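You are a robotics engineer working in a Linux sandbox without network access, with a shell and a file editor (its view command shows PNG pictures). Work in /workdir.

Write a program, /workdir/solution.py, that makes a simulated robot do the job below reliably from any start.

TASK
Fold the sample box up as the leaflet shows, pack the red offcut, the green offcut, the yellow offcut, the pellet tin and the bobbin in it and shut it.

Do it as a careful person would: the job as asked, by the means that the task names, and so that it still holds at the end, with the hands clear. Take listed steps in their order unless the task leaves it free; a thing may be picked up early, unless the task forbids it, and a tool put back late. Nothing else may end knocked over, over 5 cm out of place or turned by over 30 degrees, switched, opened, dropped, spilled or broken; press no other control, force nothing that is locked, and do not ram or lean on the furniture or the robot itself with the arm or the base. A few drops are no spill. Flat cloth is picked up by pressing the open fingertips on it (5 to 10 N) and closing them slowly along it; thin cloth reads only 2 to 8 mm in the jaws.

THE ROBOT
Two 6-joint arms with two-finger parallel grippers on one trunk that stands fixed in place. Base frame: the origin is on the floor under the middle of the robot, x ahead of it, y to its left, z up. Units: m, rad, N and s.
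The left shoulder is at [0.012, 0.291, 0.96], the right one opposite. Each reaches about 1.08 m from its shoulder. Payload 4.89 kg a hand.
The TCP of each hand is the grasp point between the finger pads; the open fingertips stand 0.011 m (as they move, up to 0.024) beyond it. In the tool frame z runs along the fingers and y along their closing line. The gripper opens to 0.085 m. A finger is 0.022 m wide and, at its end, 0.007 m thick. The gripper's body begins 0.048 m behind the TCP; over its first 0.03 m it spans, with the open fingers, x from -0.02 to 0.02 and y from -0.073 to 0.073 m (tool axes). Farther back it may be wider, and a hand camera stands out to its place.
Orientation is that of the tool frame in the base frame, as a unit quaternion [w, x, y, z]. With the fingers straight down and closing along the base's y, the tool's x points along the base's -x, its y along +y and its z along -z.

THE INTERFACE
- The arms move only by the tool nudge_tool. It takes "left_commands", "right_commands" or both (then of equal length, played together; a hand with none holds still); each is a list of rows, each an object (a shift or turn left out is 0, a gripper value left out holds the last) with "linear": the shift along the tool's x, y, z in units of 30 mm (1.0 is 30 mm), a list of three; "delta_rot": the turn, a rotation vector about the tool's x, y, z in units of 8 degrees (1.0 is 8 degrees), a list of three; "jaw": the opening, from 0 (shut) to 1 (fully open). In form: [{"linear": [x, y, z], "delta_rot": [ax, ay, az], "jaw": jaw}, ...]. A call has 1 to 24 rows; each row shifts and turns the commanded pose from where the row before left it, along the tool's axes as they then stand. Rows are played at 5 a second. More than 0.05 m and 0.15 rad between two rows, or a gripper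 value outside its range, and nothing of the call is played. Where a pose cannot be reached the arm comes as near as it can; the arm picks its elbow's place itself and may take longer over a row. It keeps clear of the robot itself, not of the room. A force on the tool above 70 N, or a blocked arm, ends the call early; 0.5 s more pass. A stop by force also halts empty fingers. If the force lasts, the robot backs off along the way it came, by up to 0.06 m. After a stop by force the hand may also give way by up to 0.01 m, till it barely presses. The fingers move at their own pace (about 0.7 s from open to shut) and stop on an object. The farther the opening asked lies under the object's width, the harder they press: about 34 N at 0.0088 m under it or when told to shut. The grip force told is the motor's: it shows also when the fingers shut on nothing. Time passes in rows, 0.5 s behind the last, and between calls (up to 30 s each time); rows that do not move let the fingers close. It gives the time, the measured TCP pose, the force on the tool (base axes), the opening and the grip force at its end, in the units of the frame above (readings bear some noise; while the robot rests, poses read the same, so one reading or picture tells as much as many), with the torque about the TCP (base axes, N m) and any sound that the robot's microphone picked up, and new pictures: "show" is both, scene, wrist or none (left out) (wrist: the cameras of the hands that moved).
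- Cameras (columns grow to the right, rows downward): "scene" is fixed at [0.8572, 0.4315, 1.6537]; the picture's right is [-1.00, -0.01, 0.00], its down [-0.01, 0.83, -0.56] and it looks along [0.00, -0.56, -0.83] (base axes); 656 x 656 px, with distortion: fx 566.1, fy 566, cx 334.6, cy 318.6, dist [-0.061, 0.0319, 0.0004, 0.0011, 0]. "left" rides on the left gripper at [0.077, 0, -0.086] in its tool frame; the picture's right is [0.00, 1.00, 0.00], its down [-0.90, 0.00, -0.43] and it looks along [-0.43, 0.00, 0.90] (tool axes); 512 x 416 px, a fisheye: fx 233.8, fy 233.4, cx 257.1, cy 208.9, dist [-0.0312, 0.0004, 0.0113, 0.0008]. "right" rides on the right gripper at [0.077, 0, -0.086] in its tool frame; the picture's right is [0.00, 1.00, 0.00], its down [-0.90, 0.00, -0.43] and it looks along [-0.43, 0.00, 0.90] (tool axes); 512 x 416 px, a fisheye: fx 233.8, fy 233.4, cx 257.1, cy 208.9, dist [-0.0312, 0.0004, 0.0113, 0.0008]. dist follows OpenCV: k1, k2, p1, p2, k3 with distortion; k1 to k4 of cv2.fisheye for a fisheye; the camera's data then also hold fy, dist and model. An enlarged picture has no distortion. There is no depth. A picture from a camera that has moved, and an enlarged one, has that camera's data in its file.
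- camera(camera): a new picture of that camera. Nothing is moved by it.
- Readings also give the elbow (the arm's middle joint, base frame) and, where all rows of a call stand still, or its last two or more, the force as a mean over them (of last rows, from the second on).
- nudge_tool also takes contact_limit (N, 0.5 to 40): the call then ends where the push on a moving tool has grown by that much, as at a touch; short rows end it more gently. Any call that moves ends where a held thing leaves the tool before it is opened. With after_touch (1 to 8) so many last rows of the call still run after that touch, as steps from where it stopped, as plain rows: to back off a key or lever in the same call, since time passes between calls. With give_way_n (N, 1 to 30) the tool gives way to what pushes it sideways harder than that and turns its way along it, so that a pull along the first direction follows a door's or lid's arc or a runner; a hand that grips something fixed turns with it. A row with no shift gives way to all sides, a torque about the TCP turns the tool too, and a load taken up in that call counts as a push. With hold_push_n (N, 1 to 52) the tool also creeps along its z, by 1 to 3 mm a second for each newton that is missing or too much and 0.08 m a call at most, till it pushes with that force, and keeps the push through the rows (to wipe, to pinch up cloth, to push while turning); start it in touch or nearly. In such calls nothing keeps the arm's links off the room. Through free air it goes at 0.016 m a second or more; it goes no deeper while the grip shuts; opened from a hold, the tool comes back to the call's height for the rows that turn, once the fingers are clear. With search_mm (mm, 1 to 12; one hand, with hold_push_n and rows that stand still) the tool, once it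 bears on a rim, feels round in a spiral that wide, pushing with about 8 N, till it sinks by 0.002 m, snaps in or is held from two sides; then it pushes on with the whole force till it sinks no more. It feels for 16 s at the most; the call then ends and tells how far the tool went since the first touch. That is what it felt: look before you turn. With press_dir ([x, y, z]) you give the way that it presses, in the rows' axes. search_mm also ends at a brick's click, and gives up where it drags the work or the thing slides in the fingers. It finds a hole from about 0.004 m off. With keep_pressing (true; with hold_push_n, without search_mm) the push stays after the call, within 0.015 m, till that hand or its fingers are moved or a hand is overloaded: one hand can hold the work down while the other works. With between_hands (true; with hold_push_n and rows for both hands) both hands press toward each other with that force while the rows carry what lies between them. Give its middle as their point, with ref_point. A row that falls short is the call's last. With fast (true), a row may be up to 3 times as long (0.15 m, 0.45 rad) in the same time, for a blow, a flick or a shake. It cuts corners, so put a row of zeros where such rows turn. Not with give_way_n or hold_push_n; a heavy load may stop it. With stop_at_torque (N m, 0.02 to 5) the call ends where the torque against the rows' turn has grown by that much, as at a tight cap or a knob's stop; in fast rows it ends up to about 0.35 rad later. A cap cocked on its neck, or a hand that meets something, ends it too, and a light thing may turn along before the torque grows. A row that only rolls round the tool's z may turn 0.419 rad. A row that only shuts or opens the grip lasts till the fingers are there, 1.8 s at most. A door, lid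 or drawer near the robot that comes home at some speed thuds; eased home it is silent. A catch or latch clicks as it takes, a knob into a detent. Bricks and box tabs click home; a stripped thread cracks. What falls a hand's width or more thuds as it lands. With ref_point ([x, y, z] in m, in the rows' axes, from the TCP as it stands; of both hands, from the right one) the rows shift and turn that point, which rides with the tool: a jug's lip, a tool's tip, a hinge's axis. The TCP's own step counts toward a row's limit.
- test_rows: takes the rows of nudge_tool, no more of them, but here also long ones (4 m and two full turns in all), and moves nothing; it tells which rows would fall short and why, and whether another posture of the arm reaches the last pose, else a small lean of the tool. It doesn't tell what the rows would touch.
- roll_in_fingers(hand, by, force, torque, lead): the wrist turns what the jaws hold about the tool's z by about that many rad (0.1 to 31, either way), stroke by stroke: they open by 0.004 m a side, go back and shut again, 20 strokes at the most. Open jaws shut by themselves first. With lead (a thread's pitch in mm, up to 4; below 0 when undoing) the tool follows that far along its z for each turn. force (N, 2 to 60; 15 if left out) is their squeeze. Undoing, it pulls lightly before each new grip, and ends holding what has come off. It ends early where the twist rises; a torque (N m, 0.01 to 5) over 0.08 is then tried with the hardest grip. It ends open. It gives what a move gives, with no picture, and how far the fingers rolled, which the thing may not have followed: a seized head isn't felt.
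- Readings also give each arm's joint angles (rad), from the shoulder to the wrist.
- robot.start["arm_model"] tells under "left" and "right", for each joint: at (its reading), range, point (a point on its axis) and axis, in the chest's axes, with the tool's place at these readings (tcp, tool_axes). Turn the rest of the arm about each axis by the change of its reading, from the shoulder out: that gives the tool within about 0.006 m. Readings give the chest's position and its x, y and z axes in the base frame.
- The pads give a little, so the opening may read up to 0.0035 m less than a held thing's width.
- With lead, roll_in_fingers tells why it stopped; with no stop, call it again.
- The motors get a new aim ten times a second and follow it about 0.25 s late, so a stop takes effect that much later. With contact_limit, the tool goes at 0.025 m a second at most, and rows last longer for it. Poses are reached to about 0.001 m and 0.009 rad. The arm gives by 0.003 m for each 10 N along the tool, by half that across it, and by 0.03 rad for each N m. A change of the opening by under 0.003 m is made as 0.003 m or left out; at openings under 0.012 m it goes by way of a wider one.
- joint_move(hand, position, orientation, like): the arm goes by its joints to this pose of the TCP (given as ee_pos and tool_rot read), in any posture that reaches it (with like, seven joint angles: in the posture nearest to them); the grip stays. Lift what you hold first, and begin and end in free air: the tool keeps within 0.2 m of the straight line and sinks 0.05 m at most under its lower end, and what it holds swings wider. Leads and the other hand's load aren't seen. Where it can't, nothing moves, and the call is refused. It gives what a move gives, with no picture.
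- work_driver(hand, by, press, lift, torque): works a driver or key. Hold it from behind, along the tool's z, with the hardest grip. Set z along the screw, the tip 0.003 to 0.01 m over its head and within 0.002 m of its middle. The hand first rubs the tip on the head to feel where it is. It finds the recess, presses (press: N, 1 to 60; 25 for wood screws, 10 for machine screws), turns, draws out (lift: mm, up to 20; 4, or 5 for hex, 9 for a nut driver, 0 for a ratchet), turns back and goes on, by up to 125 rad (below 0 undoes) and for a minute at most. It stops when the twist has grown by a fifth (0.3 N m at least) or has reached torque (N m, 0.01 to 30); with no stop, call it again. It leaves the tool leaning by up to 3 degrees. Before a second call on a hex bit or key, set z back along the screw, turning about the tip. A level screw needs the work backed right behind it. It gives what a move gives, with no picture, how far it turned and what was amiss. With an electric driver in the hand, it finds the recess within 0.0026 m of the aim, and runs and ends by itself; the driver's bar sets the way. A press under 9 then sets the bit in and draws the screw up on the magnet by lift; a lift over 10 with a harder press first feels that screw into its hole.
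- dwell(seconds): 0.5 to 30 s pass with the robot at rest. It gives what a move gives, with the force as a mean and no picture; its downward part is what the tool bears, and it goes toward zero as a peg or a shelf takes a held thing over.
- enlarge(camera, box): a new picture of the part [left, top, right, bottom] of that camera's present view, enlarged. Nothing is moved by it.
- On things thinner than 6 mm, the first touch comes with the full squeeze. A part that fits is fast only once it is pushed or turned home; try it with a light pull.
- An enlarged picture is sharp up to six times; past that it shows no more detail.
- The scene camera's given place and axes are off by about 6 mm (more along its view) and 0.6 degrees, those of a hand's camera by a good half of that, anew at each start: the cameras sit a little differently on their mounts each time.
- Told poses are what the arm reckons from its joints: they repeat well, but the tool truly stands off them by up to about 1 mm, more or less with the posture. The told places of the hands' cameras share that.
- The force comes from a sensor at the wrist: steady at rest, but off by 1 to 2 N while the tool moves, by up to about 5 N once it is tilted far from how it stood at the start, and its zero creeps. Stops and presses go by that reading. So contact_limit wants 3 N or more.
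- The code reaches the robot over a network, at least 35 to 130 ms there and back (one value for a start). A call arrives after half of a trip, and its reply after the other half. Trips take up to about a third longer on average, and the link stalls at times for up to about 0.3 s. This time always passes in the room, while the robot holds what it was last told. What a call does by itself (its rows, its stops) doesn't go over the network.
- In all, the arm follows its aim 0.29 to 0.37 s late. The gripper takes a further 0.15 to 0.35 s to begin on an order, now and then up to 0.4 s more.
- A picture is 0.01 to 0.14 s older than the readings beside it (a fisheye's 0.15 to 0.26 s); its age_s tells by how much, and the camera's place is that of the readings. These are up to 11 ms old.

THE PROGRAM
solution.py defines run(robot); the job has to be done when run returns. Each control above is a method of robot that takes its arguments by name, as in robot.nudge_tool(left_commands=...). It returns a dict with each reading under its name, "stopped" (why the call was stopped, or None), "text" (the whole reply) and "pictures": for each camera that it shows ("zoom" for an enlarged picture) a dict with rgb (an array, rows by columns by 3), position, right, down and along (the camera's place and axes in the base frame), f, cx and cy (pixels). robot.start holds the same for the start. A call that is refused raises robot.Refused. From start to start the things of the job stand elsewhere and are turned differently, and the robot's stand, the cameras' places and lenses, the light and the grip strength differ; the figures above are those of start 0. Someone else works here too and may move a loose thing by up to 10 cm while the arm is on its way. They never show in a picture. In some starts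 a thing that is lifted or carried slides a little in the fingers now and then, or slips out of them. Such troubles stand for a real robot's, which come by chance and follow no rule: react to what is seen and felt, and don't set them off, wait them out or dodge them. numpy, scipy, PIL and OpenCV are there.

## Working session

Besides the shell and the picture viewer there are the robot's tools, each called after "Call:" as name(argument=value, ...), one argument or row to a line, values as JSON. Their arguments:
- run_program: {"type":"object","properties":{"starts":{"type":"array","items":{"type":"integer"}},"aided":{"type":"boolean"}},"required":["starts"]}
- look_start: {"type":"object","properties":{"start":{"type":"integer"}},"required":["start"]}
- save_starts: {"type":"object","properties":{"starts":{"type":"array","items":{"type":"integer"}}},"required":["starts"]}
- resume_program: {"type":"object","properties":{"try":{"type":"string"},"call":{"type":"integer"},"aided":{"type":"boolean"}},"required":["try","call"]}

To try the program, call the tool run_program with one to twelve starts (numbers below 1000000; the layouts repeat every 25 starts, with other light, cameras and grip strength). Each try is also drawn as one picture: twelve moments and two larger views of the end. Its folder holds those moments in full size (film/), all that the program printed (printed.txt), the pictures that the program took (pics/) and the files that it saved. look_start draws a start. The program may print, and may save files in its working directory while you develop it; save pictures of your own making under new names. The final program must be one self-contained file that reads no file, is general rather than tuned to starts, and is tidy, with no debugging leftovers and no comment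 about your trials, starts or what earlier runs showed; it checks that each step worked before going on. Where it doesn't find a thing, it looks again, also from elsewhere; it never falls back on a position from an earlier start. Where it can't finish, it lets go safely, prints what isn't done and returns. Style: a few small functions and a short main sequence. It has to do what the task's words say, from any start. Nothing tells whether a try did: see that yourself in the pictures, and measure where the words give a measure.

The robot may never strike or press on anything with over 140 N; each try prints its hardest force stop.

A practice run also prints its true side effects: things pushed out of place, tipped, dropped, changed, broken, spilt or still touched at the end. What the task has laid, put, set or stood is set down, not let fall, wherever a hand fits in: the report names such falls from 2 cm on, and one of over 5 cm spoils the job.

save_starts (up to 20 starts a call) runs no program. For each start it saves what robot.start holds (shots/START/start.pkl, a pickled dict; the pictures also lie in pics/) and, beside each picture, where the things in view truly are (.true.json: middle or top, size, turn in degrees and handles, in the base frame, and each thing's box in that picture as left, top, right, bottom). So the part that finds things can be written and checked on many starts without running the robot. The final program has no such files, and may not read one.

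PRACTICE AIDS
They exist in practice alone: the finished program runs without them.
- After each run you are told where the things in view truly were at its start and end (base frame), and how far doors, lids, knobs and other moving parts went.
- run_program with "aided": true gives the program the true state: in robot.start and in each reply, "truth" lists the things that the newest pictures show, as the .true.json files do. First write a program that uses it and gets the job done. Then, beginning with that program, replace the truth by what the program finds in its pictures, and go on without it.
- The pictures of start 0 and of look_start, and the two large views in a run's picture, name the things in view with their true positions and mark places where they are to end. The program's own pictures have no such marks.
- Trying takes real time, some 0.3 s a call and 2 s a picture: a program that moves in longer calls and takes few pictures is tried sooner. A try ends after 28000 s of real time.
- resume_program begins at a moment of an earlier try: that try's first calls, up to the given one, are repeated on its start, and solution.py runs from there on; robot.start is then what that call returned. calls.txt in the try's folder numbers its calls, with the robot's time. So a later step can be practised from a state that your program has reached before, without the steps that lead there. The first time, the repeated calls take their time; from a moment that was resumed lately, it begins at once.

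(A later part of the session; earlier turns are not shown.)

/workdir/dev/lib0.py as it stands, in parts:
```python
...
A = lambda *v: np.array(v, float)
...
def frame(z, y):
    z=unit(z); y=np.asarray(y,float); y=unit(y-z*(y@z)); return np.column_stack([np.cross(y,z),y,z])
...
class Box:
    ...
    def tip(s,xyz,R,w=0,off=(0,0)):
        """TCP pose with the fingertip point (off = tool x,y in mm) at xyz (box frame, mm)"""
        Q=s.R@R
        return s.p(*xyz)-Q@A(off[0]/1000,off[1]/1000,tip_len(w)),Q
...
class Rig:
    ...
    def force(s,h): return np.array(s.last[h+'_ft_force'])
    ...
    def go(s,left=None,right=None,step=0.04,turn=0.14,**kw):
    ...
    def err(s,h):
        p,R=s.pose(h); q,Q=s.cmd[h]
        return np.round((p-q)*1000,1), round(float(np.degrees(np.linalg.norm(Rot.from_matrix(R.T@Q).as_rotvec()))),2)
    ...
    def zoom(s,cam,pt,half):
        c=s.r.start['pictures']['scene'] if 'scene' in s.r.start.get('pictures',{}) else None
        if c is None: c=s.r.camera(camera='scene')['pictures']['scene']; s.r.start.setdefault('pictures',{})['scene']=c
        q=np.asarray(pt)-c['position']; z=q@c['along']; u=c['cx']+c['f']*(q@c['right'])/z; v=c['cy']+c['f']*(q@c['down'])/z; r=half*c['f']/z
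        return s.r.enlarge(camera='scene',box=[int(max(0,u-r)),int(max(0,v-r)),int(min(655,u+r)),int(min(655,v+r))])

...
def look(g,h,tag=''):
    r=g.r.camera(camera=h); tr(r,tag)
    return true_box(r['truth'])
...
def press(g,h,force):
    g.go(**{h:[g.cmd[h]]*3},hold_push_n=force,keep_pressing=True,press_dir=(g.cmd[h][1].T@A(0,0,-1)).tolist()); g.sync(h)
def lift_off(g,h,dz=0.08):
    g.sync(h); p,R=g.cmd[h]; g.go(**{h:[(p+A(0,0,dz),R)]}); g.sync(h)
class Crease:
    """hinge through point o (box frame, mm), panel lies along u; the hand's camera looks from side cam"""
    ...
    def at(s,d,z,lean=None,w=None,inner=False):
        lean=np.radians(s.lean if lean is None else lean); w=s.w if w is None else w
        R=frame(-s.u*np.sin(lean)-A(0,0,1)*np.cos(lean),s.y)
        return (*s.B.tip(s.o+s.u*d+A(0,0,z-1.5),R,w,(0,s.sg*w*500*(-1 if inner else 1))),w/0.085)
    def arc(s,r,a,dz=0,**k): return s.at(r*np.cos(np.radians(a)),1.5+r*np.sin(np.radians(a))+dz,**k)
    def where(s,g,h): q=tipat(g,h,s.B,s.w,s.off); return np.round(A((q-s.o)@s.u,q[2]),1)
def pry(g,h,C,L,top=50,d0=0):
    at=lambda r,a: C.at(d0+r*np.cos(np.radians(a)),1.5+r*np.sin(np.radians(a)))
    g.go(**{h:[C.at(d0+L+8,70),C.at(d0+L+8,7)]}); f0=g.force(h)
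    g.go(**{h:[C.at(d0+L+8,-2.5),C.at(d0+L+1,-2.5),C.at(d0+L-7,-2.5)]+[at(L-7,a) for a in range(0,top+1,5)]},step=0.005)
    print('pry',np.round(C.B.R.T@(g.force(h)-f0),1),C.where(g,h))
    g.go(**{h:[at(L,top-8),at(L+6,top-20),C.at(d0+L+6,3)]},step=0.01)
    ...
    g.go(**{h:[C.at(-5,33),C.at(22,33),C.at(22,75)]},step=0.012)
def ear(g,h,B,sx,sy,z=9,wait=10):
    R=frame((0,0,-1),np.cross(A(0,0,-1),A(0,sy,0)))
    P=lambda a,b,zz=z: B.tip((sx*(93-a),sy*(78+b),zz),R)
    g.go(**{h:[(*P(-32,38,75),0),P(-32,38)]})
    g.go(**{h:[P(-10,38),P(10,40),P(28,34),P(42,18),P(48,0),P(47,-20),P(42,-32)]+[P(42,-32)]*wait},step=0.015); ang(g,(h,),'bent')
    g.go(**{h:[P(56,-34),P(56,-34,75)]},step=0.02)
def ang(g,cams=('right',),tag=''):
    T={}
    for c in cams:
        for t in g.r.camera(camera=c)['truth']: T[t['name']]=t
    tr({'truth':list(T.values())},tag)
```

Call:
resume_program(
  try="030_start6",
  call=51,
  aided=true,
)

```text
start 6: the program ran to its end; ended at 149 s after 29 calls; force stops 0; side effects: lot box is still touched; lot box inner is still touched; picture: runs/031_start6/film.png
truly, at the start (base frame, m): sample box middle [0.72, -0.067, 0.741], turned 6.0 degrees; red offcut middle [0.86, -0.315, 0.752], turned 91.0 degrees; sample box inside top [0.72, -0.065, 0.743], turned 6.0 degrees; green offcut middle [0.988, -0.199, 0.752], turned -66.0 degrees; yellow offcut middle [0.872, -0.437, 0.752], turned -87.0 degrees; pellet tin middle [1.072, -0.335, 0.755], turned 130.0 degrees; bobbin middle [0.903, 0.484, 0.755], turned 98.0 degrees; sample box left lid wing middle [0.591, 0.13, 0.741], turned to 0.0 degrees (shut 90.0, open 0.0); sample box left back ear middle [0.593, 0.025, 0.741], turned to 0.0 degrees (shut 90.0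, open 0.0); sample box lid middle [0.697, 0.139, 0.741], turned to 0.0 degrees (shut 90.0, open 0.0); sample box back wall middle [0.708, 0.039, 0.741], turned to -0.0 degrees (shut 90.0, open 0.0); sample box inner wall middle [0.738, -0.227, 0.741], turned to -0.0 degrees (shut 90.0, open 0.0); sample box left side middle [0.605, -0.08, 0.741], turned to 0.0 degrees (shut 90.0, open 0.0); sample box lid flap middle [0.686, 0.235, 0.741], turned to 0.0 degrees (shut 90.0, open 0.0); sample box left front ear middle [0.617, -0.187, 0.741], turned to -0.0 degrees (shut 90.0, open 0.0); sample box wall top middle [0.735, -0.2, 0.741], turned to -0.0 degrees (shut 90.0, open 0.0)
truly, at the end (base frame, m): sample box middle [0.725, -0.066, 0.741], turned 4.0 degrees; red offcut middle [0.86, -0.315, 0.752], turned 91.0 degrees; sample box inside top [0.725, -0.064, 0.743], turned 4.0 degrees; green offcut middle [0.988, -0.199, 0.752], turned -66.0 degrees; yellow offcut middle [0.872, -0.437, 0.752], turned -87.0 degrees; pellet tin middle [1.072, -0.335, 0.755], turned 130.0 degrees; bobbin middle [0.903, 0.484, 0.755], turned 98.0 degrees; sample box back wall middle [0.717, 0.04, 0.742], turned to 1.0 degrees (shut 90.0, open 0.0); sample box inner wall middle [0.732, -0.16, 0.813], turned to 2.9 degrees (shut 90.0, open 0.0); sample box wall top middle [0.733, -0.17, 0.788], turned to 48.5 degrees (shut 90.0, open 0.0); sample box right back ear middle [0.791, 0.023, 0.772], turned to 78.2 degrees (shut 90.0, open 0.0); sample box left back ear middle [0.647, 0.013, 0.772], turned to 78.5 degrees (shut 90.0, open 0.0); sample box front wall middle [0.732, -0.159, 0.763], turned to 60.4 degrees (shut 90.0, open 0.0); sample box left front ear middle [0.661, -0.151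, 0.773], turned to 86.5 degrees (shut 90.0, open 0.0); sample box right front ear middle [0.801, -0.139, 0.773], turned to 88.9 degrees (shut 90.0, open 0.0); sample box right side middle [0.823, -0.059, 0.765], turned to 73.9 degrees (shut 90.0, open 0.0)
truly, parts that move: sample box left lid wing turns from 90 (shut) to 0 (open) degrees: 0 at the start, 0 to 0 on the way, -0 at the end; sample box left back ear turns from 90 (shut) to 0 (open) degrees: 0 at the start, -4.5 to 143 on the way, 78.5 at the end; sample box lid turns from 90 (shut) to 0 (open) degrees: 0 at the start, -0.5 to 0 on the way, -0.2 at the end; sample box back wall turns from 90 (shut) to 0 (open) degrees: -0 at the start, -0 to 3.7 on the way, 1 at the end; sample box inner wall turns from 90 (shut) to 0 (open) degrees: -0 at the start, -0 to 15.4 on the way, 2.9 at the end; sample box left side turns from 90 (shut) to 0 (open) degrees: 0 at the start, 0 to 136.7 on the way, 74.3 at the end; sample box lid flap turns from 90 (shut) to 0 (open) degrees: 0 at the start, 0 to 0 on the way, 0 at the end; sample box left front ear turns from 90 (shut) to 0 (open) degrees: -0 at the start, -4.5 to 156.7 on the way, 86.5 at the end
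    box[0.724, -0.066, 0.741] y5.0 t0 lbe=79 lfe=87 ls=74 rbe=79 rfe=89 rs=74
pry [-0.7 -7.7  3.1] [82.8 41. ]
hook [ 0.7 -4.7  3.3] [44.1 32.1] 0.0852
    box[0.725, -0.065, 0.741] y4.0 t0 fw=5 iw=12 lbe=79 lfe=87 rbe=79 rfe=89 rs=74 wt=86
down [-0.  -1.8  2.8] [58.1  6.1] 0.0848
    box[0.725, -0.065, 0.741] y4.0 t0 iw=3 lbe=79 lfe=87 rbe=79 rfe=89 rs=74 wt=44
50 [-2.  -9.7  5.9] [35.2 39.6] 0.0855
    box[0.725, -0.065, 0.741] y4.0 t0 fw=42 iw=3 lbe=79 lfe=87 rbe=79 rfe=89 rs=74 wt=55
85 [-0.3 -5.7  6.1] [ 5.6 21.6] 0.0864
    box[0.725, -0.065, 0.741] y4.0 t0 fw=79 iw=3 lbe=79 lfe=87 ls=74 rbe=79 rfe=89 wt=43
(53, 0, 35, 4) [ 0.4 -1.8  2.3] [12.8  8.5] 0.0712
    box[0.725, -0.065, 0.741] y4.0 t0 fw=62 iw=4 lbe=79 lfe=87 ls=74 rbe=79 rfe=89 wt=54
STOP stopped in row 2 (right hand): the held thing left the tool; the comma
(50, 20, 26, 3) [ 0.  -2.2  1.7] [20.4  9.2] 0.058
    box[0.725, -0.065, 0.741] y4.0 t0 fw=64 iw=5 lbe=79 lfe=87 rbe=79 rfe=89 rs=74 wt=57
(44, 40, 16, 2) [ 5.7 -1.2  1.2] [27.5 14.6] 0.056
    box[0.725, -0.065, 0.742] y4.0 t1 fw=67 iw=7 lbe=79 lfe=87 rbe=79 rfe=89 rs=74 wt=56
(38, 60, 7, 1.5) [2.8 1.3 0.9] [33.4 20.8] 0.0556
    box[0.725, -0.065, 0.744] y4.0 t2 bw=2 fw=67 iw=8 lbe=79 lfe=87 rbe=79 rfe=89 rs=74 wt=63
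(35, 78, 0, 1) [ 3.   1.5 -0.1] [37.9 27.5] 0.0549
    box[0.725, -0.065, 0.746] y4.0 t3 bw=3 fw=65 iw=9 lbe=79 lfe=87 rbe=79 rfe=89 rs=74 wt=69
pinch [2.  2.  0.2] [38. 28.] 0.0549
force: 10.9
right_joint angles: [0.206, 0.791, 0.0, 1.431, 2.217, 1.566, 0.129]
right_elbow: [0.3552, -0.352, 1.2591]
right joints allow a turn about the tool's z of: [2.793, -3.142]
chest position: [-0.0006, -0.0, 0.9599]
chest axes: [[1.0, 0.0, 0.0009], [0.0, 1.0, -0.0001], [-0.0009, 0.0001, 1.0]]
    box[0.725, -0.065, 0.746] y4.0 t3 bw=4 fw=64 iw=9 lbe=79 lfe=87 rbe=79 rfe=89 rs=74 wt=69
STOP stopped in row 9 (right hand): the held thing left the tool; the comma
   rest box[0.725, -0.066, 0.741] y4.0 t0 fw=61 iw=3 lbe=78 lfe=86 rbe=78 rfe=89 rs=74 wt=48
```

```bash
cd /workdir && cat > dev/e4.py <<'EOF'
def run(robot):
    g=Rig(robot); g.jaw['left']=0; h='right'
    p,R=g.cmd[h]; g.go(right=[(p,R,1)]*4+[(p+A(0,0,0.1),R,1)]); 
    B=look(g,h)
    C=Crease(B,(0,-81.5),(0,-1),(-1,0),lean=0,w=0)
    def rep(t): print(t,np.round(C.B.R.T@(g.force(h)-f0),1),C.where(g,h))
    g.go(right=[C.at(50,110)]*3+[C.at(50,70)]); f0=g.force(h)
    g.go(right=[C.at(26,72),C.at(13,69),C.at(-3,66)],step=0.01)
    for p in [(-13,62,0),(-22,54,0),(-28,46,0),(-31,38,-3),(-32,30,-6),(-28,20,-10),(-20,14,-14),(-12,12,-15)]:
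        g.go(right=[C.at(*p)],step=0.006,contact_limit=20); rep(p); ang(g)
        if p[0] in (-32,-12): g.zoom('scene',B.p(0,-60,30),0.17)
    g.go(right=[g.cmd[h]]*20)
    g.go(right=[C.at(-35,15,-10),C.at(-65,25,0),C.at(-65,100,0)],step=0.015)
    B=look(g,h,'rest'); g.zoom('scene',B.p(0,-60,30),0.17)
EOF
cat dev/lib0.py dev/e4.py > solution.py; tail -1 runs/031_start6/calls.txt
```

```text
80 148.6 s enlarge
```

Call:
resume_program(
  try="031_start6",
  call=80,
  aided=true,
)

```text
start 6: the program ran to its end; ended at 174 s after 27 calls; force stops 1, the hardest at 77 N; side effects: lot box is still touched; lot box inner is still touched; picture: runs/032_start6/film.png
truly, at the start (base frame, m): sample box middle [0.72, -0.067, 0.741], turned 6.0 degrees; red offcut middle [0.86, -0.315, 0.752], turned 91.0 degrees; sample box inside top [0.72, -0.065, 0.743], turned 6.0 degrees; green offcut middle [0.988, -0.199, 0.752], turned -66.0 degrees; yellow offcut middle [0.872, -0.437, 0.752], turned -87.0 degrees; pellet tin middle [1.072, -0.335, 0.755], turned 130.0 degrees; bobbin middle [0.903, 0.484, 0.755], turned 98.0 degrees; sample box left lid wing middle [0.591, 0.13, 0.741], turned to 0.0 degrees (shut 90.0, open 0.0); sample box left back ear middle [0.593, 0.025, 0.741], turned to 0.0 degrees (shut 90.0, open 0.0); sample box lid middle [0.697, 0.139, 0.741], turned to 0.0 degrees (shut 90.0, open 0.0); sample box back wall middle [0.708, 0.039, 0.741], turned to -0.0 degrees (shut 90.0, open 0.0); sample box inner wall middle [0.738, -0.227, 0.741], turned to -0.0 degrees (shut 90.0, open 0.0); sample box left side middle [0.605, -0.08, 0.741], turned to 0.0 degrees (shut 90.0, open 0.0); sample box lid flap middle [0.686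, 0.235, 0.741], turned to 0.0 degrees (shut 90.0, open 0.0); sample box left front ear middle [0.617, -0.187, 0.741], turned to -0.0 degrees (shut 90.0, open 0.0); sample box wall top middle [0.735, -0.2, 0.741], turned to -0.0 degrees (shut 90.0, open 0.0)
truly, at the end (base frame, m): sample box middle [0.727, -0.066, 0.741], turned 4.0 degrees; red offcut middle [0.86, -0.315, 0.752], turned 91.0 degrees; sample box inside top [0.727, -0.064, 0.743], turned 4.0 degrees; green offcut middle [0.988, -0.199, 0.752], turned -66.0 degrees; yellow offcut middle [0.872, -0.437, 0.752], turned -87.0 degrees; pellet tin middle [1.072, -0.335, 0.755], turned 130.0 degrees; bobbin middle [0.903, 0.484, 0.755], turned 98.0 degrees; sample box inner wall middle [0.731, -0.127, 0.789], turned to 11.2 degrees (shut 90.0, open 0.0); sample box back wall middle [0.72, 0.04, 0.742], turned to 0.3 degrees (shut 90.0, open 0.0); sample box wall top middle [0.733, -0.154, 0.79], turned to 93.9 degrees (shut 90.0, open 0.0); sample box right back ear middle [0.785, 0.022, 0.765], turned to 78.2 degrees (shut 90.0, open 0.0); sample box front wall middle [0.733, -0.153, 0.766], turned to 77.5 degrees (shut 90.0, open 0.0); sample box left back ear middle [0.657, 0.013, 0.765], turned to 78.4 degrees (shut 90.0, open 0.0); sample box right front ear middle [0.796, -0.126, 0.765], turned to 118.0 degrees (shut 90.0, open 0.0); sample box left front ear middle [0.668, -0.138, 0.766], turned to 111.7 degrees (shut 90.0, open 0.0); sample box right side middle [0.818, -0.06, 0.766], turned to 91.4 degrees (shut 90.0, open 0.0)
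truly, parts that move: sample box left lid wing turns from 90 (shut) to 0 (open) degrees: 0 at the start, 0 to 0 on the way, 0 at the end; sample box left back ear turns from 90 (shut) to 0 (open) degrees: 0 at the start, 0 to 78.9 on the way, 78.4 at the end; sample box lid turns from 90 (shut) to 0 (open) degrees: 0 at the start, -0.8 to 0 on the way, -0.8 at the end; sample box back wall turns from 90 (shut) to 0 (open) degrees: -0 at the start, -0 to 3.7 on the way, 0.3 at the end; sample box inner wall turns from 90 (shut) to 0 (open) degrees: -0 at the start, -0 to 15.4 on the way, 11.2 at the end; sample box left side turns from 90 (shut) to 0 (open) degrees: 0 at the start, 0 to 92.1 on the way, 91.7 at the end; sample box lid flap turns from 90 (shut) to 0 (open) degrees: 0 at the start, 0 to 0 on the way, 0 at the end; sample box left front ear turns from 90 (shut) to 0 (open) degrees: -0 at the start, -0 to 122.5 on the way, 111.7 at the end
    box[0.725, -0.066, 0.741] y4.0 t0 iw=3 lbe=78 lfe=86 ls=74 rbe=78 rfe=89 rs=74
(-13, 62, 0) [-0.3 -0.5  1.2] [-13.2  64.3]
    box[0.725, -0.066, 0.741] y4.0 t0 fw=63 iw=9 lbe=78 lfe=98 rbe=78 rfe=99 rs=74 wt=85
(-22, 54, 0) [-2.4  2.   6.3] [-23.3  58.8]
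    box[0.725, -0.066, 0.741] y4.0 t0 fw=72 iw=10 lbe=78 lfe=113 rbe=78 rfe=114 rs=79 wt=87
(-28, 46, 0) [-3.4  1.3  8.1] [-28.2  51. ]
    box[0.725, -0.066, 0.741] y4.0 t0 fw=76 iw=10 lbe=78 lfe=120 rbe=78 rfe=121 rs=91 wt=95
OFF right (array([ 0.1, -0.9, 11.6]), 0.49) 
(-31, 38, -3) [-7.3 -5.7 20.4] [-30.   49.6]
    box[0.725, -0.066, 0.741] y4.0 t0 fw=78 iw=12 lbe=78 lfe=122 ls=92 rbe=78 rfe=124 wt=93
OFF right (array([ 0.3, -1.7, 19.4]), 0.48) 
(-32, 30, -6) [-10.8  -7.6  37.8] [-30.1  49.5]
    box[0.725, -0.066, 0.741] y4.0 t0 fw=78 iw=12 lbe=78 lfe=122 ls=92 rbe=78 rfe=124 wt=93
STOP stopped in row 2 (right hand): the force on the tool changed by as muc
(-28, 20, -10) [-3.3  0.4  1.5] [-30.2  50.3]
    box[0.725, -0.066, 0.741] y4.0 t0 fw=78 iw=11 lbe=78 lfe=122 ls=92 rbe=78 rfe=124 wt=94
STOP stopped in row 4 (right hand): the force on the tool changed by as muc
(-20, 14, -14) [-3.1  0.6 -0.4] [-30.2  50.8]
    box[0.725, -0.066, 0.741] y4.0 t0 fw=78 iw=11 lbe=78 lfe=121 ls=92 rbe=78 rfe=124 wt=94
STOP stopped in row 4 (right hand): the force on the tool changed by as muc
(-12, 12, -15) [-2.3 -0.4 -0.4] [-30.   50.8]
    box[0.726, -0.066, 0.741] y4.0 t0 fw=78 iw=11 lbe=78 lfe=115 rbe=78 rfe=123 rs=92 wt=94
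STOP stopped in row 5 (right hand): the force on the tool passed its limit 
   rest box[0.727, -0.066, 0.741] y4.0 t0 fw=78 iw=11 lbe=78 lfe=112 rbe=78 rfe=118 rs=91 wt=94
```

```bash
cd /workdir && cat runs/030_start6/calls.txt | head -30 | tr '\n' ';'; python3 - <<'EOF'
s=open('dev/lib0.py').read()
old=s[s.index('def ear('):s.index('def ang(')]
new='''def ear(g,h,B,sx,sy,z=20,end=-6):
    R=frame((0,0,-1),np.cross(A(0,0,-1),A(0,sy,0)))
    P=lambda a,b,zz=z: B.tip((sx*(93-a),sy*(78+b),zz),R)
    g.go(**{h:[(*P(-34,38,75),0),P(-34,38)]})
    g.go(**{h:[P(-10,38),P(10,40),P(26,34),P(36,20),P(38,end)]+[P(38,end)]*2},step=0.015); ang(g,(h,),'bent')
    g.go(**{h:[P(38,12),P(38,20,75)]},step=0.015)
def front_up(g,h,B):
    C=Crease(B,(0,-81.5),(0,-1),(-1,0))
    g.go(**{h:[C.at(90,110)]})
    pry(g,h,C,55,d0=48.5)
    D=lambda r,a,lean: C.at(48.5+r*np.cos(np.radians(a)),r*np.sin(np.radians(a)),lean)
    g.go(**{h:[D(51,3,4)]+[D(48-a/8,a,4+a/6) for a in range(8,65,8)]+[C.at(54,30,18),C.at(58,18,32),C.at(56,6,40)]},step=0.008); ang(g,(h,),'hook')
    g.go(**{h:[C.at(50,6,40)]+[C.arc(49,a,lean=40) for a in range(10,51,8)]},step=0.006); ang(g,(h,),'50')
    g.go(**{h:[C.arc(47,60,lean=40),C.arc(43,70,lean=40),C.arc(38,80,lean=40),C.at(1,30,40)]+[C.at(1,30,40)]*15},step=0.006); ang(g,(h,),'90')
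    g.go(**{h:[C.at(30,30,30),C.at(70,45,10),C.at(75,110,0)]},step=0.015)
'''
s=s.replace(old,new)
open('dev/lib0.py','w').write(s)
EOF
cat > dev/e7.py <<'EOF'
def run(robot):
    g=Rig(robot); g.jaw['left']=0; h='right'
    B=look(g,h)
    for sx in (1,-1):
        ear(g,'right',B,sx,-1); B=look(g,'right','ear')
    front_up(g,h,B); B=look(g,h,'rest')
    C=Crease(B,(0,-81.5),(0,-1),(-1,0),lean=0,w=0)
    def rep(t): print(t,np.round(C.B.R.T@(g.force(h)-f0),1),C.where(g,h))
    g.go(right=[C.at(50,110)]*3+[C.at(50,70)]); f0=g.force(h)
    g.go(right=[C.at(26,72),C.at(13,69),C.at(-3,66)],step=0.01)
    for p in [(-13,62,0),(-22,56,0),(-28,50,0),(-31,42,-3),(-32,30,-6),(-28,20,-10),(-20,14,-14),(-12,12,-15)]:
        ok=g.go(right=[C.at(*p)],step=0.006,contact_limit=20); rep(p); ang(g)
        if not ok or g.force(h)[2]>25: return
    g.go(right=[g.cmd[h]]*20)
    g.go(right=[C.at(-35,15,-10),C.at(-65,25,0),C.at(-65,100,0)],step=0.015)
    B=look(g,h,'rest'); g.zoom('scene',B.p(0,-60,30),0.17)
EOF
cat dev/lib0.py dev/e7.py > solution.py
```

```text
1 2.7 s nudge_tool;2 4.0 s nudge_tool;3 7.4 s nudge_tool;4 9.8 s nudge_tool;5 13.9 s nudge_tool;6 16.0 s nudge_tool;7 18.8 s nudge_tool;8 21.7 s nudge_tool;9 26.8 s nudge_tool;10 26.9 s camera;11 29.7 s nudge_tool;12 29.8 s camera;13 31.5 s nudge_tool;14 33.1 s nudge_tool;15 37.2 s nudge_tool;16 39.1 s nudge_tool;17 41.9 s nudge_tool;18 44.6 s nudge_tool;19 49.8 s nudge_tool;20 49.9 s camera;21 52.6 s nudge_tool;22 52.7 s camera;23 54.5 s nudge_tool;24 59.8 s nudge_tool;25 59.9 s camera;26 61.8 s nudge_tool;27 61.9 s camera;28 64.1 s nudge_tool;29 69.4 s nudge_tool;30 69.5 s camera;
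```

Call:
resume_program(
  try="030_start6",
  call=22,
  aided=true,
)

```text
start 6: the program ran to its end; ended at 102 s after 31 calls; force stops 0; side effects: lot box is still touched; lot box inner is still touched; picture: runs/033_start6/film.png
truly, at the start (base frame, m): sample box middle [0.72, -0.067, 0.741], turned 6.0 degrees; red offcut middle [0.86, -0.315, 0.752], turned 91.0 degrees; sample box inside top [0.72, -0.065, 0.743], turned 6.0 degrees; green offcut middle [0.988, -0.199, 0.752], turned -66.0 degrees; yellow offcut middle [0.872, -0.437, 0.752], turned -87.0 degrees; pellet tin middle [1.072, -0.335, 0.755], turned 130.0 degrees; bobbin middle [0.903, 0.484, 0.755], turned 98.0 degrees; sample box left lid wing middle [0.591, 0.13, 0.741], turned to 0.0 degrees (shut 90.0, open 0.0); sample box left back ear middle [0.593, 0.025, 0.741], turned to 0.0 degrees (shut 90.0, open 0.0); sample box lid middle [0.697, 0.139, 0.741], turned to 0.0 degrees (shut 90.0, open 0.0); sample box back wall middle [0.708, 0.039, 0.741], turned to -0.0 degrees (shut 90.0, open 0.0); sample box inner wall middle [0.738, -0.227, 0.741], turned to -0.0 degrees (shut 90.0, open 0.0); sample box left side middle [0.605, -0.08, 0.741], turned to 0.0 degrees (shut 90.0, open 0.0); sample box lid flap middle [0.686, 0.235, 0.741], turned to 0.0 degrees (shut 90.0, open 0.0); sample box left front ear middle [0.617, -0.187, 0.741], turned to -0.0 degrees (shut 90.0, open 0.0); sample box wall top middle [0.735, -0.2, 0.741], turned to -0.0 degrees (shut 90.0, open 0.0)
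truly, at the end (base frame, m): sample box middle [0.723, -0.066, 0.741], turned 7.0 degrees; red offcut middle [0.86, -0.315, 0.752], turned 91.0 degrees; sample box inside top [0.723, -0.065, 0.743], turned 7.0 degrees; green offcut middle [0.988, -0.199, 0.752], turned -66.0 degrees; yellow offcut middle [0.872, -0.437, 0.752], turned -87.0 degrees; pellet tin middle [1.072, -0.335, 0.755], turned 130.0 degrees; bobbin middle [0.903, 0.484, 0.755], turned 98.0 degrees; sample box inner wall middle [0.732, -0.14, 0.791], turned to 14.0 degrees (shut 90.0, open 0.0); sample box wall top middle [0.735, -0.167, 0.786], turned to 95.9 degrees (shut 90.0, open 0.0); sample box back wall middle [0.711, 0.039, 0.742], turned to 0.4 degrees (shut 90.0, open 0.0); sample box front wall middle [0.734, -0.159, 0.763], turned to 62.1 degrees (shut 90.0, open 0.0); sample box left front ear middle [0.667, -0.143, 0.767], turned to 107.8 degrees (shut 90.0, open 0.0); sample box left side middle [0.631, -0.077, 0.766], turned to 87.4 degrees (shut 90.0, open 0.0); sample box right side middle [0.815, -0.056, 0.766], turned to 87.4 degrees (shut 90.0, open 0.0); sample box left back ear middle [0.619, 0.028, 0.766], turned to -0.9 degrees (shut 90.0, open 0.0); sample box right back ear middle [0.804, 0.049, 0.766], turned to -0.9 degrees (shut 90.0, open 0.0)
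truly, parts that move: sample box left lid wing turns from 90 (shut) to 0 (open) degrees: 0 at the start, 0 to 0 on the way, 0 at the end; sample box left back ear turns from 90 (shut) to 0 (open) degrees: 0 at the start, -4.5 to 0.3 on the way, -0.9 at the end; sample box lid turns from 90 (shut) to 0 (open) degrees: 0 at the start, -0.3 to 0 on the way, -0.3 at the end; sample box back wall turns from 90 (shut) to 0 (open) degrees: -0 at the start, -0 to 0.4 on the way, 0.4 at the end; sample box inner wall turns from 90 (shut) to 0 (open) degrees: -0 at the start, -0 to 16.3 on the way, 14 at the end; sample box left side turns from 90 (shut) to 0 (open) degrees: 0 at the start, 0 to 136.7 on the way, 87.4 at the end; sample box lid flap turns from 90 (shut) to 0 (open) degrees: 0 at the start, 0 to 0 on the way, 0 at the end; sample box left front ear turns from 90 (shut) to 0 (open) degrees: -0 at the start, -4.5 to 119.8 on the way, 107.8 at the end
    box[0.723, -0.067, 0.741] y7.0 t0 ls=79 rs=79
   bent box[0.723, -0.067, 0.741] y7.0 t0 ls=79 rfe=120 rs=84
   ear box[0.723, -0.067, 0.741] y7.0 t0 ls=79 rfe=62 rs=76
   bent box[0.723, -0.067, 0.741] y7.0 t0 lfe=120 ls=84 rs=76
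   ear box[0.723, -0.067, 0.741] y7.0 t0 lfe=62 ls=76 rs=76
pry [ 0.6 -8.5  4.1] [82.5 41.2]
   hook box[0.723, -0.067, 0.741] y7.0 t0 iw=9 lfe=62 ls=76 rfe=62 rs=76 wt=40
   50 box[0.723, -0.066, 0.741] y7.0 t0 fw=46 iw=4 lfe=68 ls=69 rfe=68 rs=69 wt=32
   90 box[0.723, -0.066, 0.741] y7.0 t0 fw=84 iw=4 lfe=87 ls=67 rfe=87 rs=67 wt=22
   rest box[0.723, -0.066, 0.741] y7.0 t0 fw=44 iw=4 ls=67 rfe=65 rs=67 wt=23
(-13, 62, 0) [-3.4 -3.   7.6] [-11.3  66.9]
    box[0.723, -0.066, 0.741] y7.0 t0 fw=53 iw=11 lfe=86 ls=70 rfe=86 rs=70 wt=82
(-22, 56, 0) [-5.9 -2.5 15. ] [-21.   64.8]
    box[0.723, -0.066, 0.741] y7.0 t0 fw=61 iw=9 lfe=99 ls=71 rfe=99 rs=71 wt=85
STOP stopped in row 2 (right hand): the force on the tool changed by as muc
(-28, 50, 0) [-4.1  1.2  0.1] [-28.   55.4]
    box[0.723, -0.066, 0.741] y7.0 t0 fw=62 iw=14 lfe=108 ls=87 rfe=108 rs=87 wt=96
```

```bash
cd /workdir && cat > dev/e8.py <<'EOF'
def run(robot):
    g=Rig(robot); g.jaw['left']=0; h='right'
    B=look(g,h)
    C=Crease(B,(91.3,-25),(1,0),(0,-1),lean=0,w=0)
    def rep(t): print(t,np.round(C.B.R.T@(g.force(h)-f0),1),C.where(g,h))
    g.go(right=[C.at(40,75)]*3+[C.at(40,36)]); f0=g.force(h)
    g.go(right=[C.at(0,38),C.at(-18,36),C.at(-24,32)],step=0.01); rep(0); ang(g)
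    for p in [(-28,26),(-30,21),(-32,15),(-33,9),(-34,3)]:
        ok=g.go(right=[C.at(*p)],step=0.003); rep(p); ang(g)
        if not ok or g.force(h)[2]>40: break
    g.go(right=[g.cmd[h]]*15); rep('held'); ang(g)
    g.go(right=[C.at(-24,32),C.at(-10,38),C.at(30,38),C.at(30,80)],step=0.008); look(g,h,'rest')
EOF
cat dev/lib0.py dev/e8.py > solution.py
```

```text
(no output)
```

Call:
resume_program(
  try="030_start6",
  call=22,
  aided=true,
)

```text
start 6: the program ran to its end; ended at 72 s after 18 calls; force stops 0; side effects: lot box is still touched; picture: runs/034_start6/film.png
truly, at the start (base frame, m): sample box middle [0.72, -0.067, 0.741], turned 6.0 degrees; red offcut middle [0.86, -0.315, 0.752], turned 91.0 degrees; sample box inside top [0.72, -0.065, 0.743], turned 6.0 degrees; green offcut middle [0.988, -0.199, 0.752], turned -66.0 degrees; yellow offcut middle [0.872, -0.437, 0.752], turned -87.0 degrees; pellet tin middle [1.072, -0.335, 0.755], turned 130.0 degrees; bobbin middle [0.903, 0.484, 0.755], turned 98.0 degrees; sample box left lid wing middle [0.591, 0.13, 0.741], turned to 0.0 degrees (shut 90.0, open 0.0); sample box left back ear middle [0.593, 0.025, 0.741], turned to 0.0 degrees (shut 90.0, open 0.0); sample box lid middle [0.697, 0.139, 0.741], turned to 0.0 degrees (shut 90.0, open 0.0); sample box back wall middle [0.708, 0.039, 0.741], turned to -0.0 degrees (shut 90.0, open 0.0); sample box inner wall middle [0.738, -0.227, 0.741], turned to -0.0 degrees (shut 90.0, open 0.0); sample box left side middle [0.605, -0.08, 0.741], turned to 0.0 degrees (shut 90.0, open 0.0); sample box lid flap middle [0.686, 0.235, 0.741], turned to 0.0 degrees (shut 90.0, open 0.0); sample box left front ear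 middle [0.617, -0.187, 0.741], turned to -0.0 degrees (shut 90.0, open 0.0); sample box wall top middle [0.735, -0.2, 0.741], turned to -0.0 degrees (shut 90.0, open 0.0)
truly, at the end (base frame, m): sample box middle [0.723, -0.067, 0.741], turned 7.0 degrees; red offcut middle [0.86, -0.315, 0.752], turned 91.0 degrees; sample box inside top [0.723, -0.065, 0.743], turned 7.0 degrees; green offcut middle [0.988, -0.199, 0.752], turned -66.0 degrees; yellow offcut middle [0.872, -0.437, 0.752], turned -87.0 degrees; pellet tin middle [1.072, -0.335, 0.755], turned 130.0 degrees; bobbin middle [0.903, 0.484, 0.755], turned 98.0 degrees; sample box back wall middle [0.711, 0.039, 0.741], turned to 0.4 degrees (shut 90.0, open 0.0); sample box right side middle [0.817, -0.056, 0.766], turned to 83.1 degrees (shut 90.0, open 0.0); sample box left side middle [0.628, -0.078, 0.766], turned to 79.0 degrees (shut 90.0, open 0.0); sample box right front ear middle [0.848, -0.153, 0.763], turned to -43.1 degrees (shut 90.0, open 0.0); sample box left back ear middle [0.615, 0.027, 0.765], turned to -1.0 degrees (shut 90.0, open 0.0); sample box right back ear middle [0.824, 0.044, 0.763], turned to -43.2 degrees (shut 90.0, open 0.0); sample box lid middle [0.699, 0.139, 0.742], turned to -0.4 degrees (shut 90.0, open 0.0); sample box front wall middle [0.735, -0.173, 0.742], turned to 0.1 degrees (shut 90.0, open 0.0); sample box left front ear middle [0.64, -0.185, 0.765], turned to -1.0 degrees (shut 90.0, open 0.0)
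truly, parts that move: sample box left lid wing turns from 90 (shut) to 0 (open) degrees: 0 at the start, 0 to 0 on the way, 0 at the end; sample box left back ear turns from 90 (shut) to 0 (open) degrees: 0 at the start, -1 to 0 on the way, -1 at the end; sample box lid turns from 90 (shut) to 0 (open) degrees: 0 at the start, -0.4 to 0 on the way, -0.4 at the end; sample box back wall turns from 90 (shut) to 0 (open) degrees: -0 at the start, -0 to 0.4 on the way, 0.4 at the end; sample box inner wall turns from 90 (shut) to 0 (open) degrees: -0 at the start, -0 to -0 on the way, -0 at the end; sample box left side turns from 90 (shut) to 0 (open) degrees: 0 at the start, 0 to 79.1 on the way, 79 at the end; sample box lid flap turns from 90 (shut) to 0 (open) degrees: 0 at the start, 0 to 0 on the way, 0 at the end; sample box left front ear turns from 90 (shut) to 0 (open) degrees: -0 at the start, -1 to -0 on the way, -1 at the end
    box[0.723, -0.067, 0.741] y7.0 t0 ls=79 rs=79
0 [1.9 0.1 1.4] [-22.4  32.8]
    box[0.723, -0.067, 0.741] y7.0 t0 ls=79 rs=133
(-28, 26) [ 4.1 -0.2  7.4] [-25.9  29.5]
    box[0.723, -0.067, 0.741] y7.0 t0 ls=79 rbe=-9 rfe=-9 rs=139
(-30, 21) [ 3.3 -0.2 11.2] [-27.8  27.2]
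    box[0.723, -0.067, 0.741] y7.0 t0 ls=79 rbe=-18 rfe=-18 rs=143
(-32, 15) [ 2.4 -0.9 16.2] [-29.7  23.7]
    box[0.723, -0.067, 0.741] y7.0 t0 ls=79 rbe=-31 rfe=-31 rs=148
(-33, 9) [-2.6 -0.9 17.4] [-32.5  16.5]
    box[0.723, -0.067, 0.741] y7.0 t0 ls=79 rbe=-70 rfe=-71 rs=159
OFF right (array([ 0.7,  0.3, 12. ]), 0.29) 
(-34, 3) [-3.6 -2.2 23.6] [-33.2  15. ]
    box[0.723, -0.067, 0.741] y7.0 t0 ls=79 rbe=-78 rfe=-78 rs=161
OFF right (array([ 0.8,  0.4, 11.9]), 0.29) 
held [-3.  -2.3 23.7] [-33.1  14.9]
    box[0.723, -0.067, 0.741] y7.0 t0 ls=79 rbe=-79 rfe=-79 rs=161
   rest box[0.723, -0.067, 0.741] y7.0 t0 ls=79 rbe=-43 rfe=-43 rs=83
```

```bash
cd /workdir && cat > dev/e9.py <<'EOF'
def run(robot):
    g=Rig(robot); g.jaw['left']=0; h='right'
    B=look(g,h)
    lift_off(g,'left',0.1)
    t=np.radians(76); RL=frame((0,-np.sin(t),-np.cos(t)),(-1,0,0))
    def E(z,s=22):
        p,Q=B.tip((0,83,z),RL,0.085,(-11,0)); return p+Q[:,2]*s/1000,Q,1
    g.go(left=[E(110),E(66)]); fl=g.force('left')
    g.go(left=[E(50)],step=0.004); print('L',np.round(B.R.T@(g.force('left')-fl),1)); ang(g,('left',))
    g.go(left=[E(42)],step=0.004); print('L',np.round(B.R.T@(g.force('left')-fl),1),g.err('left')); ang(g,('left',)); g.zoom('scene',B.p(0,40,30),0.2)
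    press(g,'left',14)
    C=Crease(B,(0,-81.5),(0,-1),(-1,0),lean=0,w=0)
    def rep(t): print(t,np.round(C.B.R.T@(g.force(h)-f0),1),C.where(g,h))
    g.go(right=[C.at(50,110)]*3+[C.at(50,70)]); f0=g.force(h)
    g.go(right=[C.at(26,70),C.at(10,66),C.at(-8,63)],step=0.01); ang(g)
    for p in [(-22,60,0),(-32,54,0),(-37,44,-3),(-38,32,-6),(-32,20,-10),(-22,14,-14),(-11,12,-15)]:
        ok=g.go(right=[C.at(*p)],step=0.006,contact_limit=25); rep(p); ang(g)
        if not ok or g.force(h)[2]>35: return
    g.go(right=[g.cmd[h]]*10)
    g.go(right=[C.at(-35,15,-10),C.at(-65,25,0),C.at(-65,100,0)],step=0.015)
    B=look(g,h,'rest'); g.zoom('scene',B.p(0,-60,30),0.17)
EOF
cat dev/lib0.py dev/e9.py > solution.py
```

```text
(no output)
```

Call:
resume_program(
  try="032_start6",
  call=82,
  aided=true,
)

```text
start 6: the program ran to its end; ended at 184 s after 31 calls; force stops 0; side effects: none; picture: runs/035_start6/film.png
truly, at the start (base frame, m): sample box middle [0.72, -0.067, 0.741], turned 6.0 degrees; red offcut middle [0.86, -0.315, 0.752], turned 91.0 degrees; sample box inside top [0.72, -0.065, 0.743], turned 6.0 degrees; green offcut middle [0.988, -0.199, 0.752], turned -66.0 degrees; yellow offcut middle [0.872, -0.437, 0.752], turned -87.0 degrees; pellet tin middle [1.072, -0.335, 0.755], turned 130.0 degrees; bobbin middle [0.903, 0.484, 0.755], turned 98.0 degrees; sample box left lid wing middle [0.591, 0.13, 0.741], turned to 0.0 degrees (shut 90.0, open 0.0); sample box left back ear middle [0.593, 0.025, 0.741], turned to 0.0 degrees (shut 90.0, open 0.0); sample box lid middle [0.697, 0.139, 0.741], turned to 0.0 degrees (shut 90.0, open 0.0); sample box back wall middle [0.708, 0.039, 0.741], turned to -0.0 degrees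 (shut 90.0, open 0.0); sample box inner wall middle [0.738, -0.227, 0.741], turned to -0.0 degrees (shut 90.0, open 0.0); sample box left side middle [0.605, -0.08, 0.741], turned to 0.0 degrees (shut 90.0, open 0.0); sample box lid flap middle [0.686, 0.235, 0.741], turned to 0.0 degrees (shut 90.0, open 0.0); sample box left front ear middle [0.617, -0.187, 0.741], turned to -0.0 degrees (shut 90.0, open 0.0); sample box wall top middle [0.735, -0.2, 0.741], turned to -0.0 degrees (shut 90.0, open 0.0)
truly, at the end (base frame, m): sample box middle [0.725, -0.066, 0.741], turned 4.0 degrees; red offcut middle [0.86, -0.315, 0.752], turned 91.0 degrees; sample box inside top [0.725, -0.064, 0.743], turned 4.0 degrees; green offcut middle [0.988, -0.199, 0.752], turned -66.0 degrees; yellow offcut middle [0.872, -0.437, 0.752], turned -87.0 degrees; pellet tin middle [1.072, -0.335, 0.755], turned 130.0 degrees; bobbin middle [0.903, 0.484, 0.755], turned 98.0 degrees; sample box right back ear middle [0.791, 0.023, 0.772], turned to 78.2 degrees (shut 90.0, open 0.0); sample box back wall middle [0.717, 0.04, 0.742], turned to 0.6 degrees (shut 90.0, open 0.0); sample box left back ear middle [0.647, 0.013, 0.772], turned to 78.5 degrees (shut 90.0, open 0.0); sample box right side middle [0.823, -0.058, 0.765], turned to 73.9 degrees (shut 90.0, open 0.0); sample box left front ear middle [0.661, -0.15, 0.773], turned to 86.5 degrees (shut 90.0, open 0.0); sample box right front ear middle [0.801, -0.139, 0.773], turned to 88.9 degrees (shut 90.0, open 0.0); sample box left side middle [0.627, -0.073, 0.765], turned to 74.3 degrees (shut 90.0, open 0.0); sample box inner wall middle [0.735, -0.196, 0.796], turned to 2.2 degrees (shut 90.0, open 0.0); sample box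 front wall middle [0.733, -0.168, 0.754], turned to 30.4 degrees (shut 90.0, open 0.0)
truly, parts that move: sample box left lid wing turns from 90 (shut) to 0 (open) degrees: 0 at the start, 0 to 0 on the way, 0 at the end; sample box left back ear turns from 90 (shut) to 0 (open) degrees: 0 at the start, 0 to 78.5 on the way, 78.5 at the end; sample box lid turns from 90 (shut) to 0 (open) degrees: 0 at the start, -0.8 to 0 on the way, -0.8 at the end; sample box back wall turns from 90 (shut) to 0 (open) degrees: -0 at the start, -0 to 1 on the way, 0.6 at the end; sample box inner wall turns from 90 (shut) to 0 (open) degrees: -0 at the start, -0 to 2.9 on the way, 2.2 at the end; sample box left side turns from 90 (shut) to 0 (open) degrees: 0 at the start, 0 to 74.3 on the way, 74.3 at the end; sample box lid flap turns from 90 (shut) to 0 (open) degrees: 0 at the start, 0 to 0 on the way, 0 at the end; sample box left front ear turns from 90 (shut) to 0 (open) degrees: -0 at the start, -0 to 86.5 on the way, 86.5 at the end
    box[0.725, -0.066, 0.741] y4.0 t0 iw=3 lbe=78 lfe=86 ls=74 rbe=78 rfe=89 rs=74
OFF left (array([ -1. ,  -2.4, -19.2]), 1.13) 
L [-0.3 -0.1  0.1]
    box[0.725, -0.066, 0.741] y4.0 t0 iw=3 lbe=78 lfe=86 ls=74 rbe=78 rfe=89 rs=74
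STOP stopped in row 2 (left hand): the arm was blocked (forearm on somethin
L [-0.4 -0.1 -0.8] (array([0., 0., 0.]), 0.0)
    box[0.725, -0.066, 0.741] y4.0 t0 iw=3 lbe=78 lfe=86 ls=74 rbe=78 rfe=89 rs=74
OFF left (array([  0. ,  -0.1, -10. ]), 0.0) 
STOP stopped in row 5 (left hand): the arm was blocked (forearm on somethin
    box[0.725, -0.066, 0.741] y4.0 t0 fw=30 iw=2 lbe=78 lfe=86 rbe=78 rfe=89 rs=74 wt=44
(-22, 60, 0) [-0.3  0.1  0.9] [-21.9  60.7]
    box[0.725, -0.066, 0.741] y4.0 t0 fw=30 iw=2 lbe=78 lfe=86 rbe=78 rfe=89 rs=74 wt=44
(-32, 54, 0) [ 0.1 -0.   0.5] [-31.9  54.4]
    box[0.725, -0.066, 0.741] y4.0 t0 fw=30 iw=2 lbe=78 lfe=86 ls=74 rbe=78 rfe=89 wt=44
(-37, 44, -3) [-0.2  0.4  1.1] [-37.1  45.2]
    box[0.725, -0.066, 0.741] y4.0 t0 fw=30 iw=2 lbe=78 lfe=86 ls=74 rbe=78 rfe=89 wt=44
(-38, 32, -6) [-0.8  0.7  0.6] [-38.   32.9]
    box[0.725, -0.066, 0.741] y4.0 t0 fw=30 iw=2 lbe=78 lfe=86 ls=74 rbe=78 rfe=89 wt=44
(-32, 20, -10) [0.  0.7 0.3] [-32.2  21.5]
    box[0.725, -0.066, 0.741] y4.0 t0 fw=30 iw=2 lbe=78 lfe=86 ls=74 rbe=78 rfe=89 wt=44
(-22, 14, -14) [-0.6  0.5  0.4] [-22.  15.]
    box[0.725, -0.066, 0.741] y4.0 t0 fw=30 iw=2 lbe=78 lfe=86 ls=74 rbe=78 rfe=89 wt=44
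(-11, 12, -15) [-0.2  0.9 -0.1] [-10.6  13.2]
    box[0.725, -0.066, 0.741] y4.0 t0 fw=30 iw=2 lbe=78 lfe=86 ls=74 rbe=78 rfe=89 wt=44
   rest box[0.725, -0.066, 0.741] y4.0 t0 fw=30 iw=2 lbe=78 lfe=86 ls=74 rbe=78 rfe=89 rs=74
```

View /workdir/runs/035_start6/film.png

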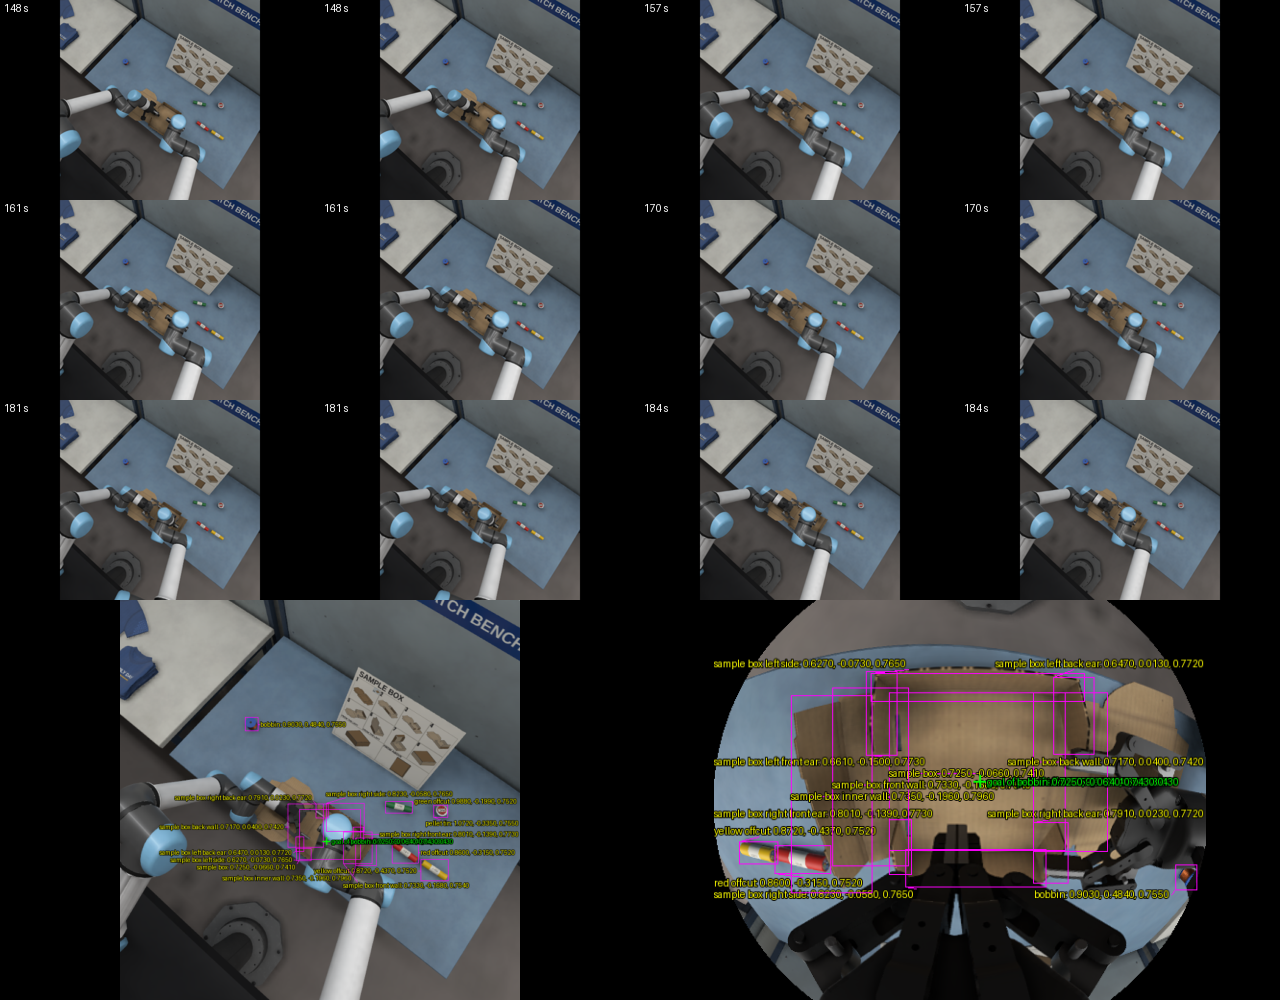

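```bash
cd /workdir && python3 -c "
import pickle,numpy as np
np.set_printoptions(suppress=True,precision=4)
s=pickle.load(open('shots/6/start.pkl','rb'))
print(s.keys())
for h in ('left','right'):
    m=s['arm_model'][h]
    print(h,type(m))
    for k,v in (m.items() if isinstance(m,dict) else enumerate(m)):
        if isinstance(v,list) and isinstance(v[0],dict):
            for j in v: print('  ',j)
        else: print(k,v)
print(s['text'][-1500:])
"
```

```text
dict_keys(['stopped', 'text', 'time', 'left_ee_pos', 'left_tool_rot', 'left_ft_force', 'left_wrist_torque', 'left_grip_width', 'left_grip_force', 'left_joint angles', 'left_elbow', 'right_ee_pos', 'right_tool_rot', 'right_ft_force', 'right_wrist_torque', 'right_grip_width', 'right_grip_force', 'right_joint angles', 'right_elbow', 'chest position', 'chest axes', 'pictures', 'arm_model'])
left <class 'dict'>
at [0.35186, 0.21502, 0.0, 1.57533, 1.79001, 1.57027, 0.35151]
range [[-2.96706, 2.96706], [-1.65806, 1.95477], [0.0, 0.0], [0.03491, 2.86234], [-1.15192, 4.76475], [-2.96706, 2.96706], [-3.05433, 3.05433]]
point [[0.06, 0.42, 0.0], [0.0125, 0.2905, 0.0], [0.0125, 0.2905, 0.0], [0.1427, 0.3822, 0.4152], [0.5019, 0.2504, 0.3299], [0.4581, 0.1311, 0.3299], [0.5519, 0.0966, 0.2299]]
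axis [[0.0, 0.0, -1.0], [0.3446, 0.9388, 0.0], [0.0, 0.0, 0.0], [0.3446, 0.9388, 0.0], [-0.3446, -0.9388, 0.0], [0.9388, -0.3446, -0.0002], [0.0003, 0.0004, 1.0]]
slides [False, False, False, False, False, False, False]
tcp [0.5519, 0.0966, 0.0878]
tool_axes [[-1.0, 0.0004, 0.0003], [0.0004, 1.0, -0.0004], [-0.0003, -0.0004, -1.0]]
right <class 'dict'>
at [-0.08063, 0.22497, 0.0, 1.5022, 1.72805, 1.57062, -0.08081]
range [[-2.96706, 2.96706], [-1.65806, 1.95477], [0.0, 0.0], [0.03491, 2.86234], [-1.15192, 4.76475], [-2.96706, 2.96706], [-3.05433, 3.05433]]
point [[0.06, -0.42, 0.0], [0.0711, -0.2824, 0.0], [0.0711, -0.2824, 0.0], [0.1551, -0.4207, 0.4143], [0.5411, -0.4518, 0.3532], [0.5513, -0.3252, 0.3532], [0.651, -0.3333, 0.2533]]
axis [[0.0, 0.0, 1.0], [0.0805, 0.9968, 0.0], [0.0, 0.0, 0.0], [0.0805, 0.9968, 0.0], [-0.0805, -0.9968, 0.0], [-0.9968, 0.0805, -0.0008], [0.0008, 0.0002, -1.0]]
slides [False, False, False, False, False, False, False]
tcp [0.6511, -0.3332, 0.1112]
tool_axes [[-1.0, -0.0003, -0.0008], [-0.0003, 1.0, 0.0002], [0.0008, 0.0002, -1.0]]
time: 0.0
left_ee_pos: [0.552, 0.0964, 1.0479]
left_tool_rot: [0.0, 0.0, 1.0, 0.0]
left_ft_force: [0.0, 0.0, 0.0]
left_wrist_torque: [0.0, 0.0, 0.0]
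left_grip_width: 0.0852
left_grip_force: 0.1
left_joint angles: [0.353, 0.215, 0.0, 1.576, 1.791, 1.571, 0.351]
left_elbow: [0.1431, 0.382, 1.3752]
right_ee_pos: [0.6511, -0.3334, 1.071]
right_tool_rot: [0.0, 0.0, 1.0, 0.0]
right_ft_force: [0.0, 0.0, 0.0]
right_wrist_torque: [0.0, 0.0, 0.0]
right_grip_width: 0.0852
right_grip_force: 0.1
right_joint angles: [-0.08, 0.225, 0.0, 1.503, 1.728, 1.571, -0.08]
right_elbow: [0.1551, -0.4211, 1.3741]
chest position: [0.0001, -0.0001, 0.9601]
chest axes: [[1.0, -0.0002, 0.0], [0.0002, 1.0, 0.0], [0.0, 0.0, 1.0]]
```

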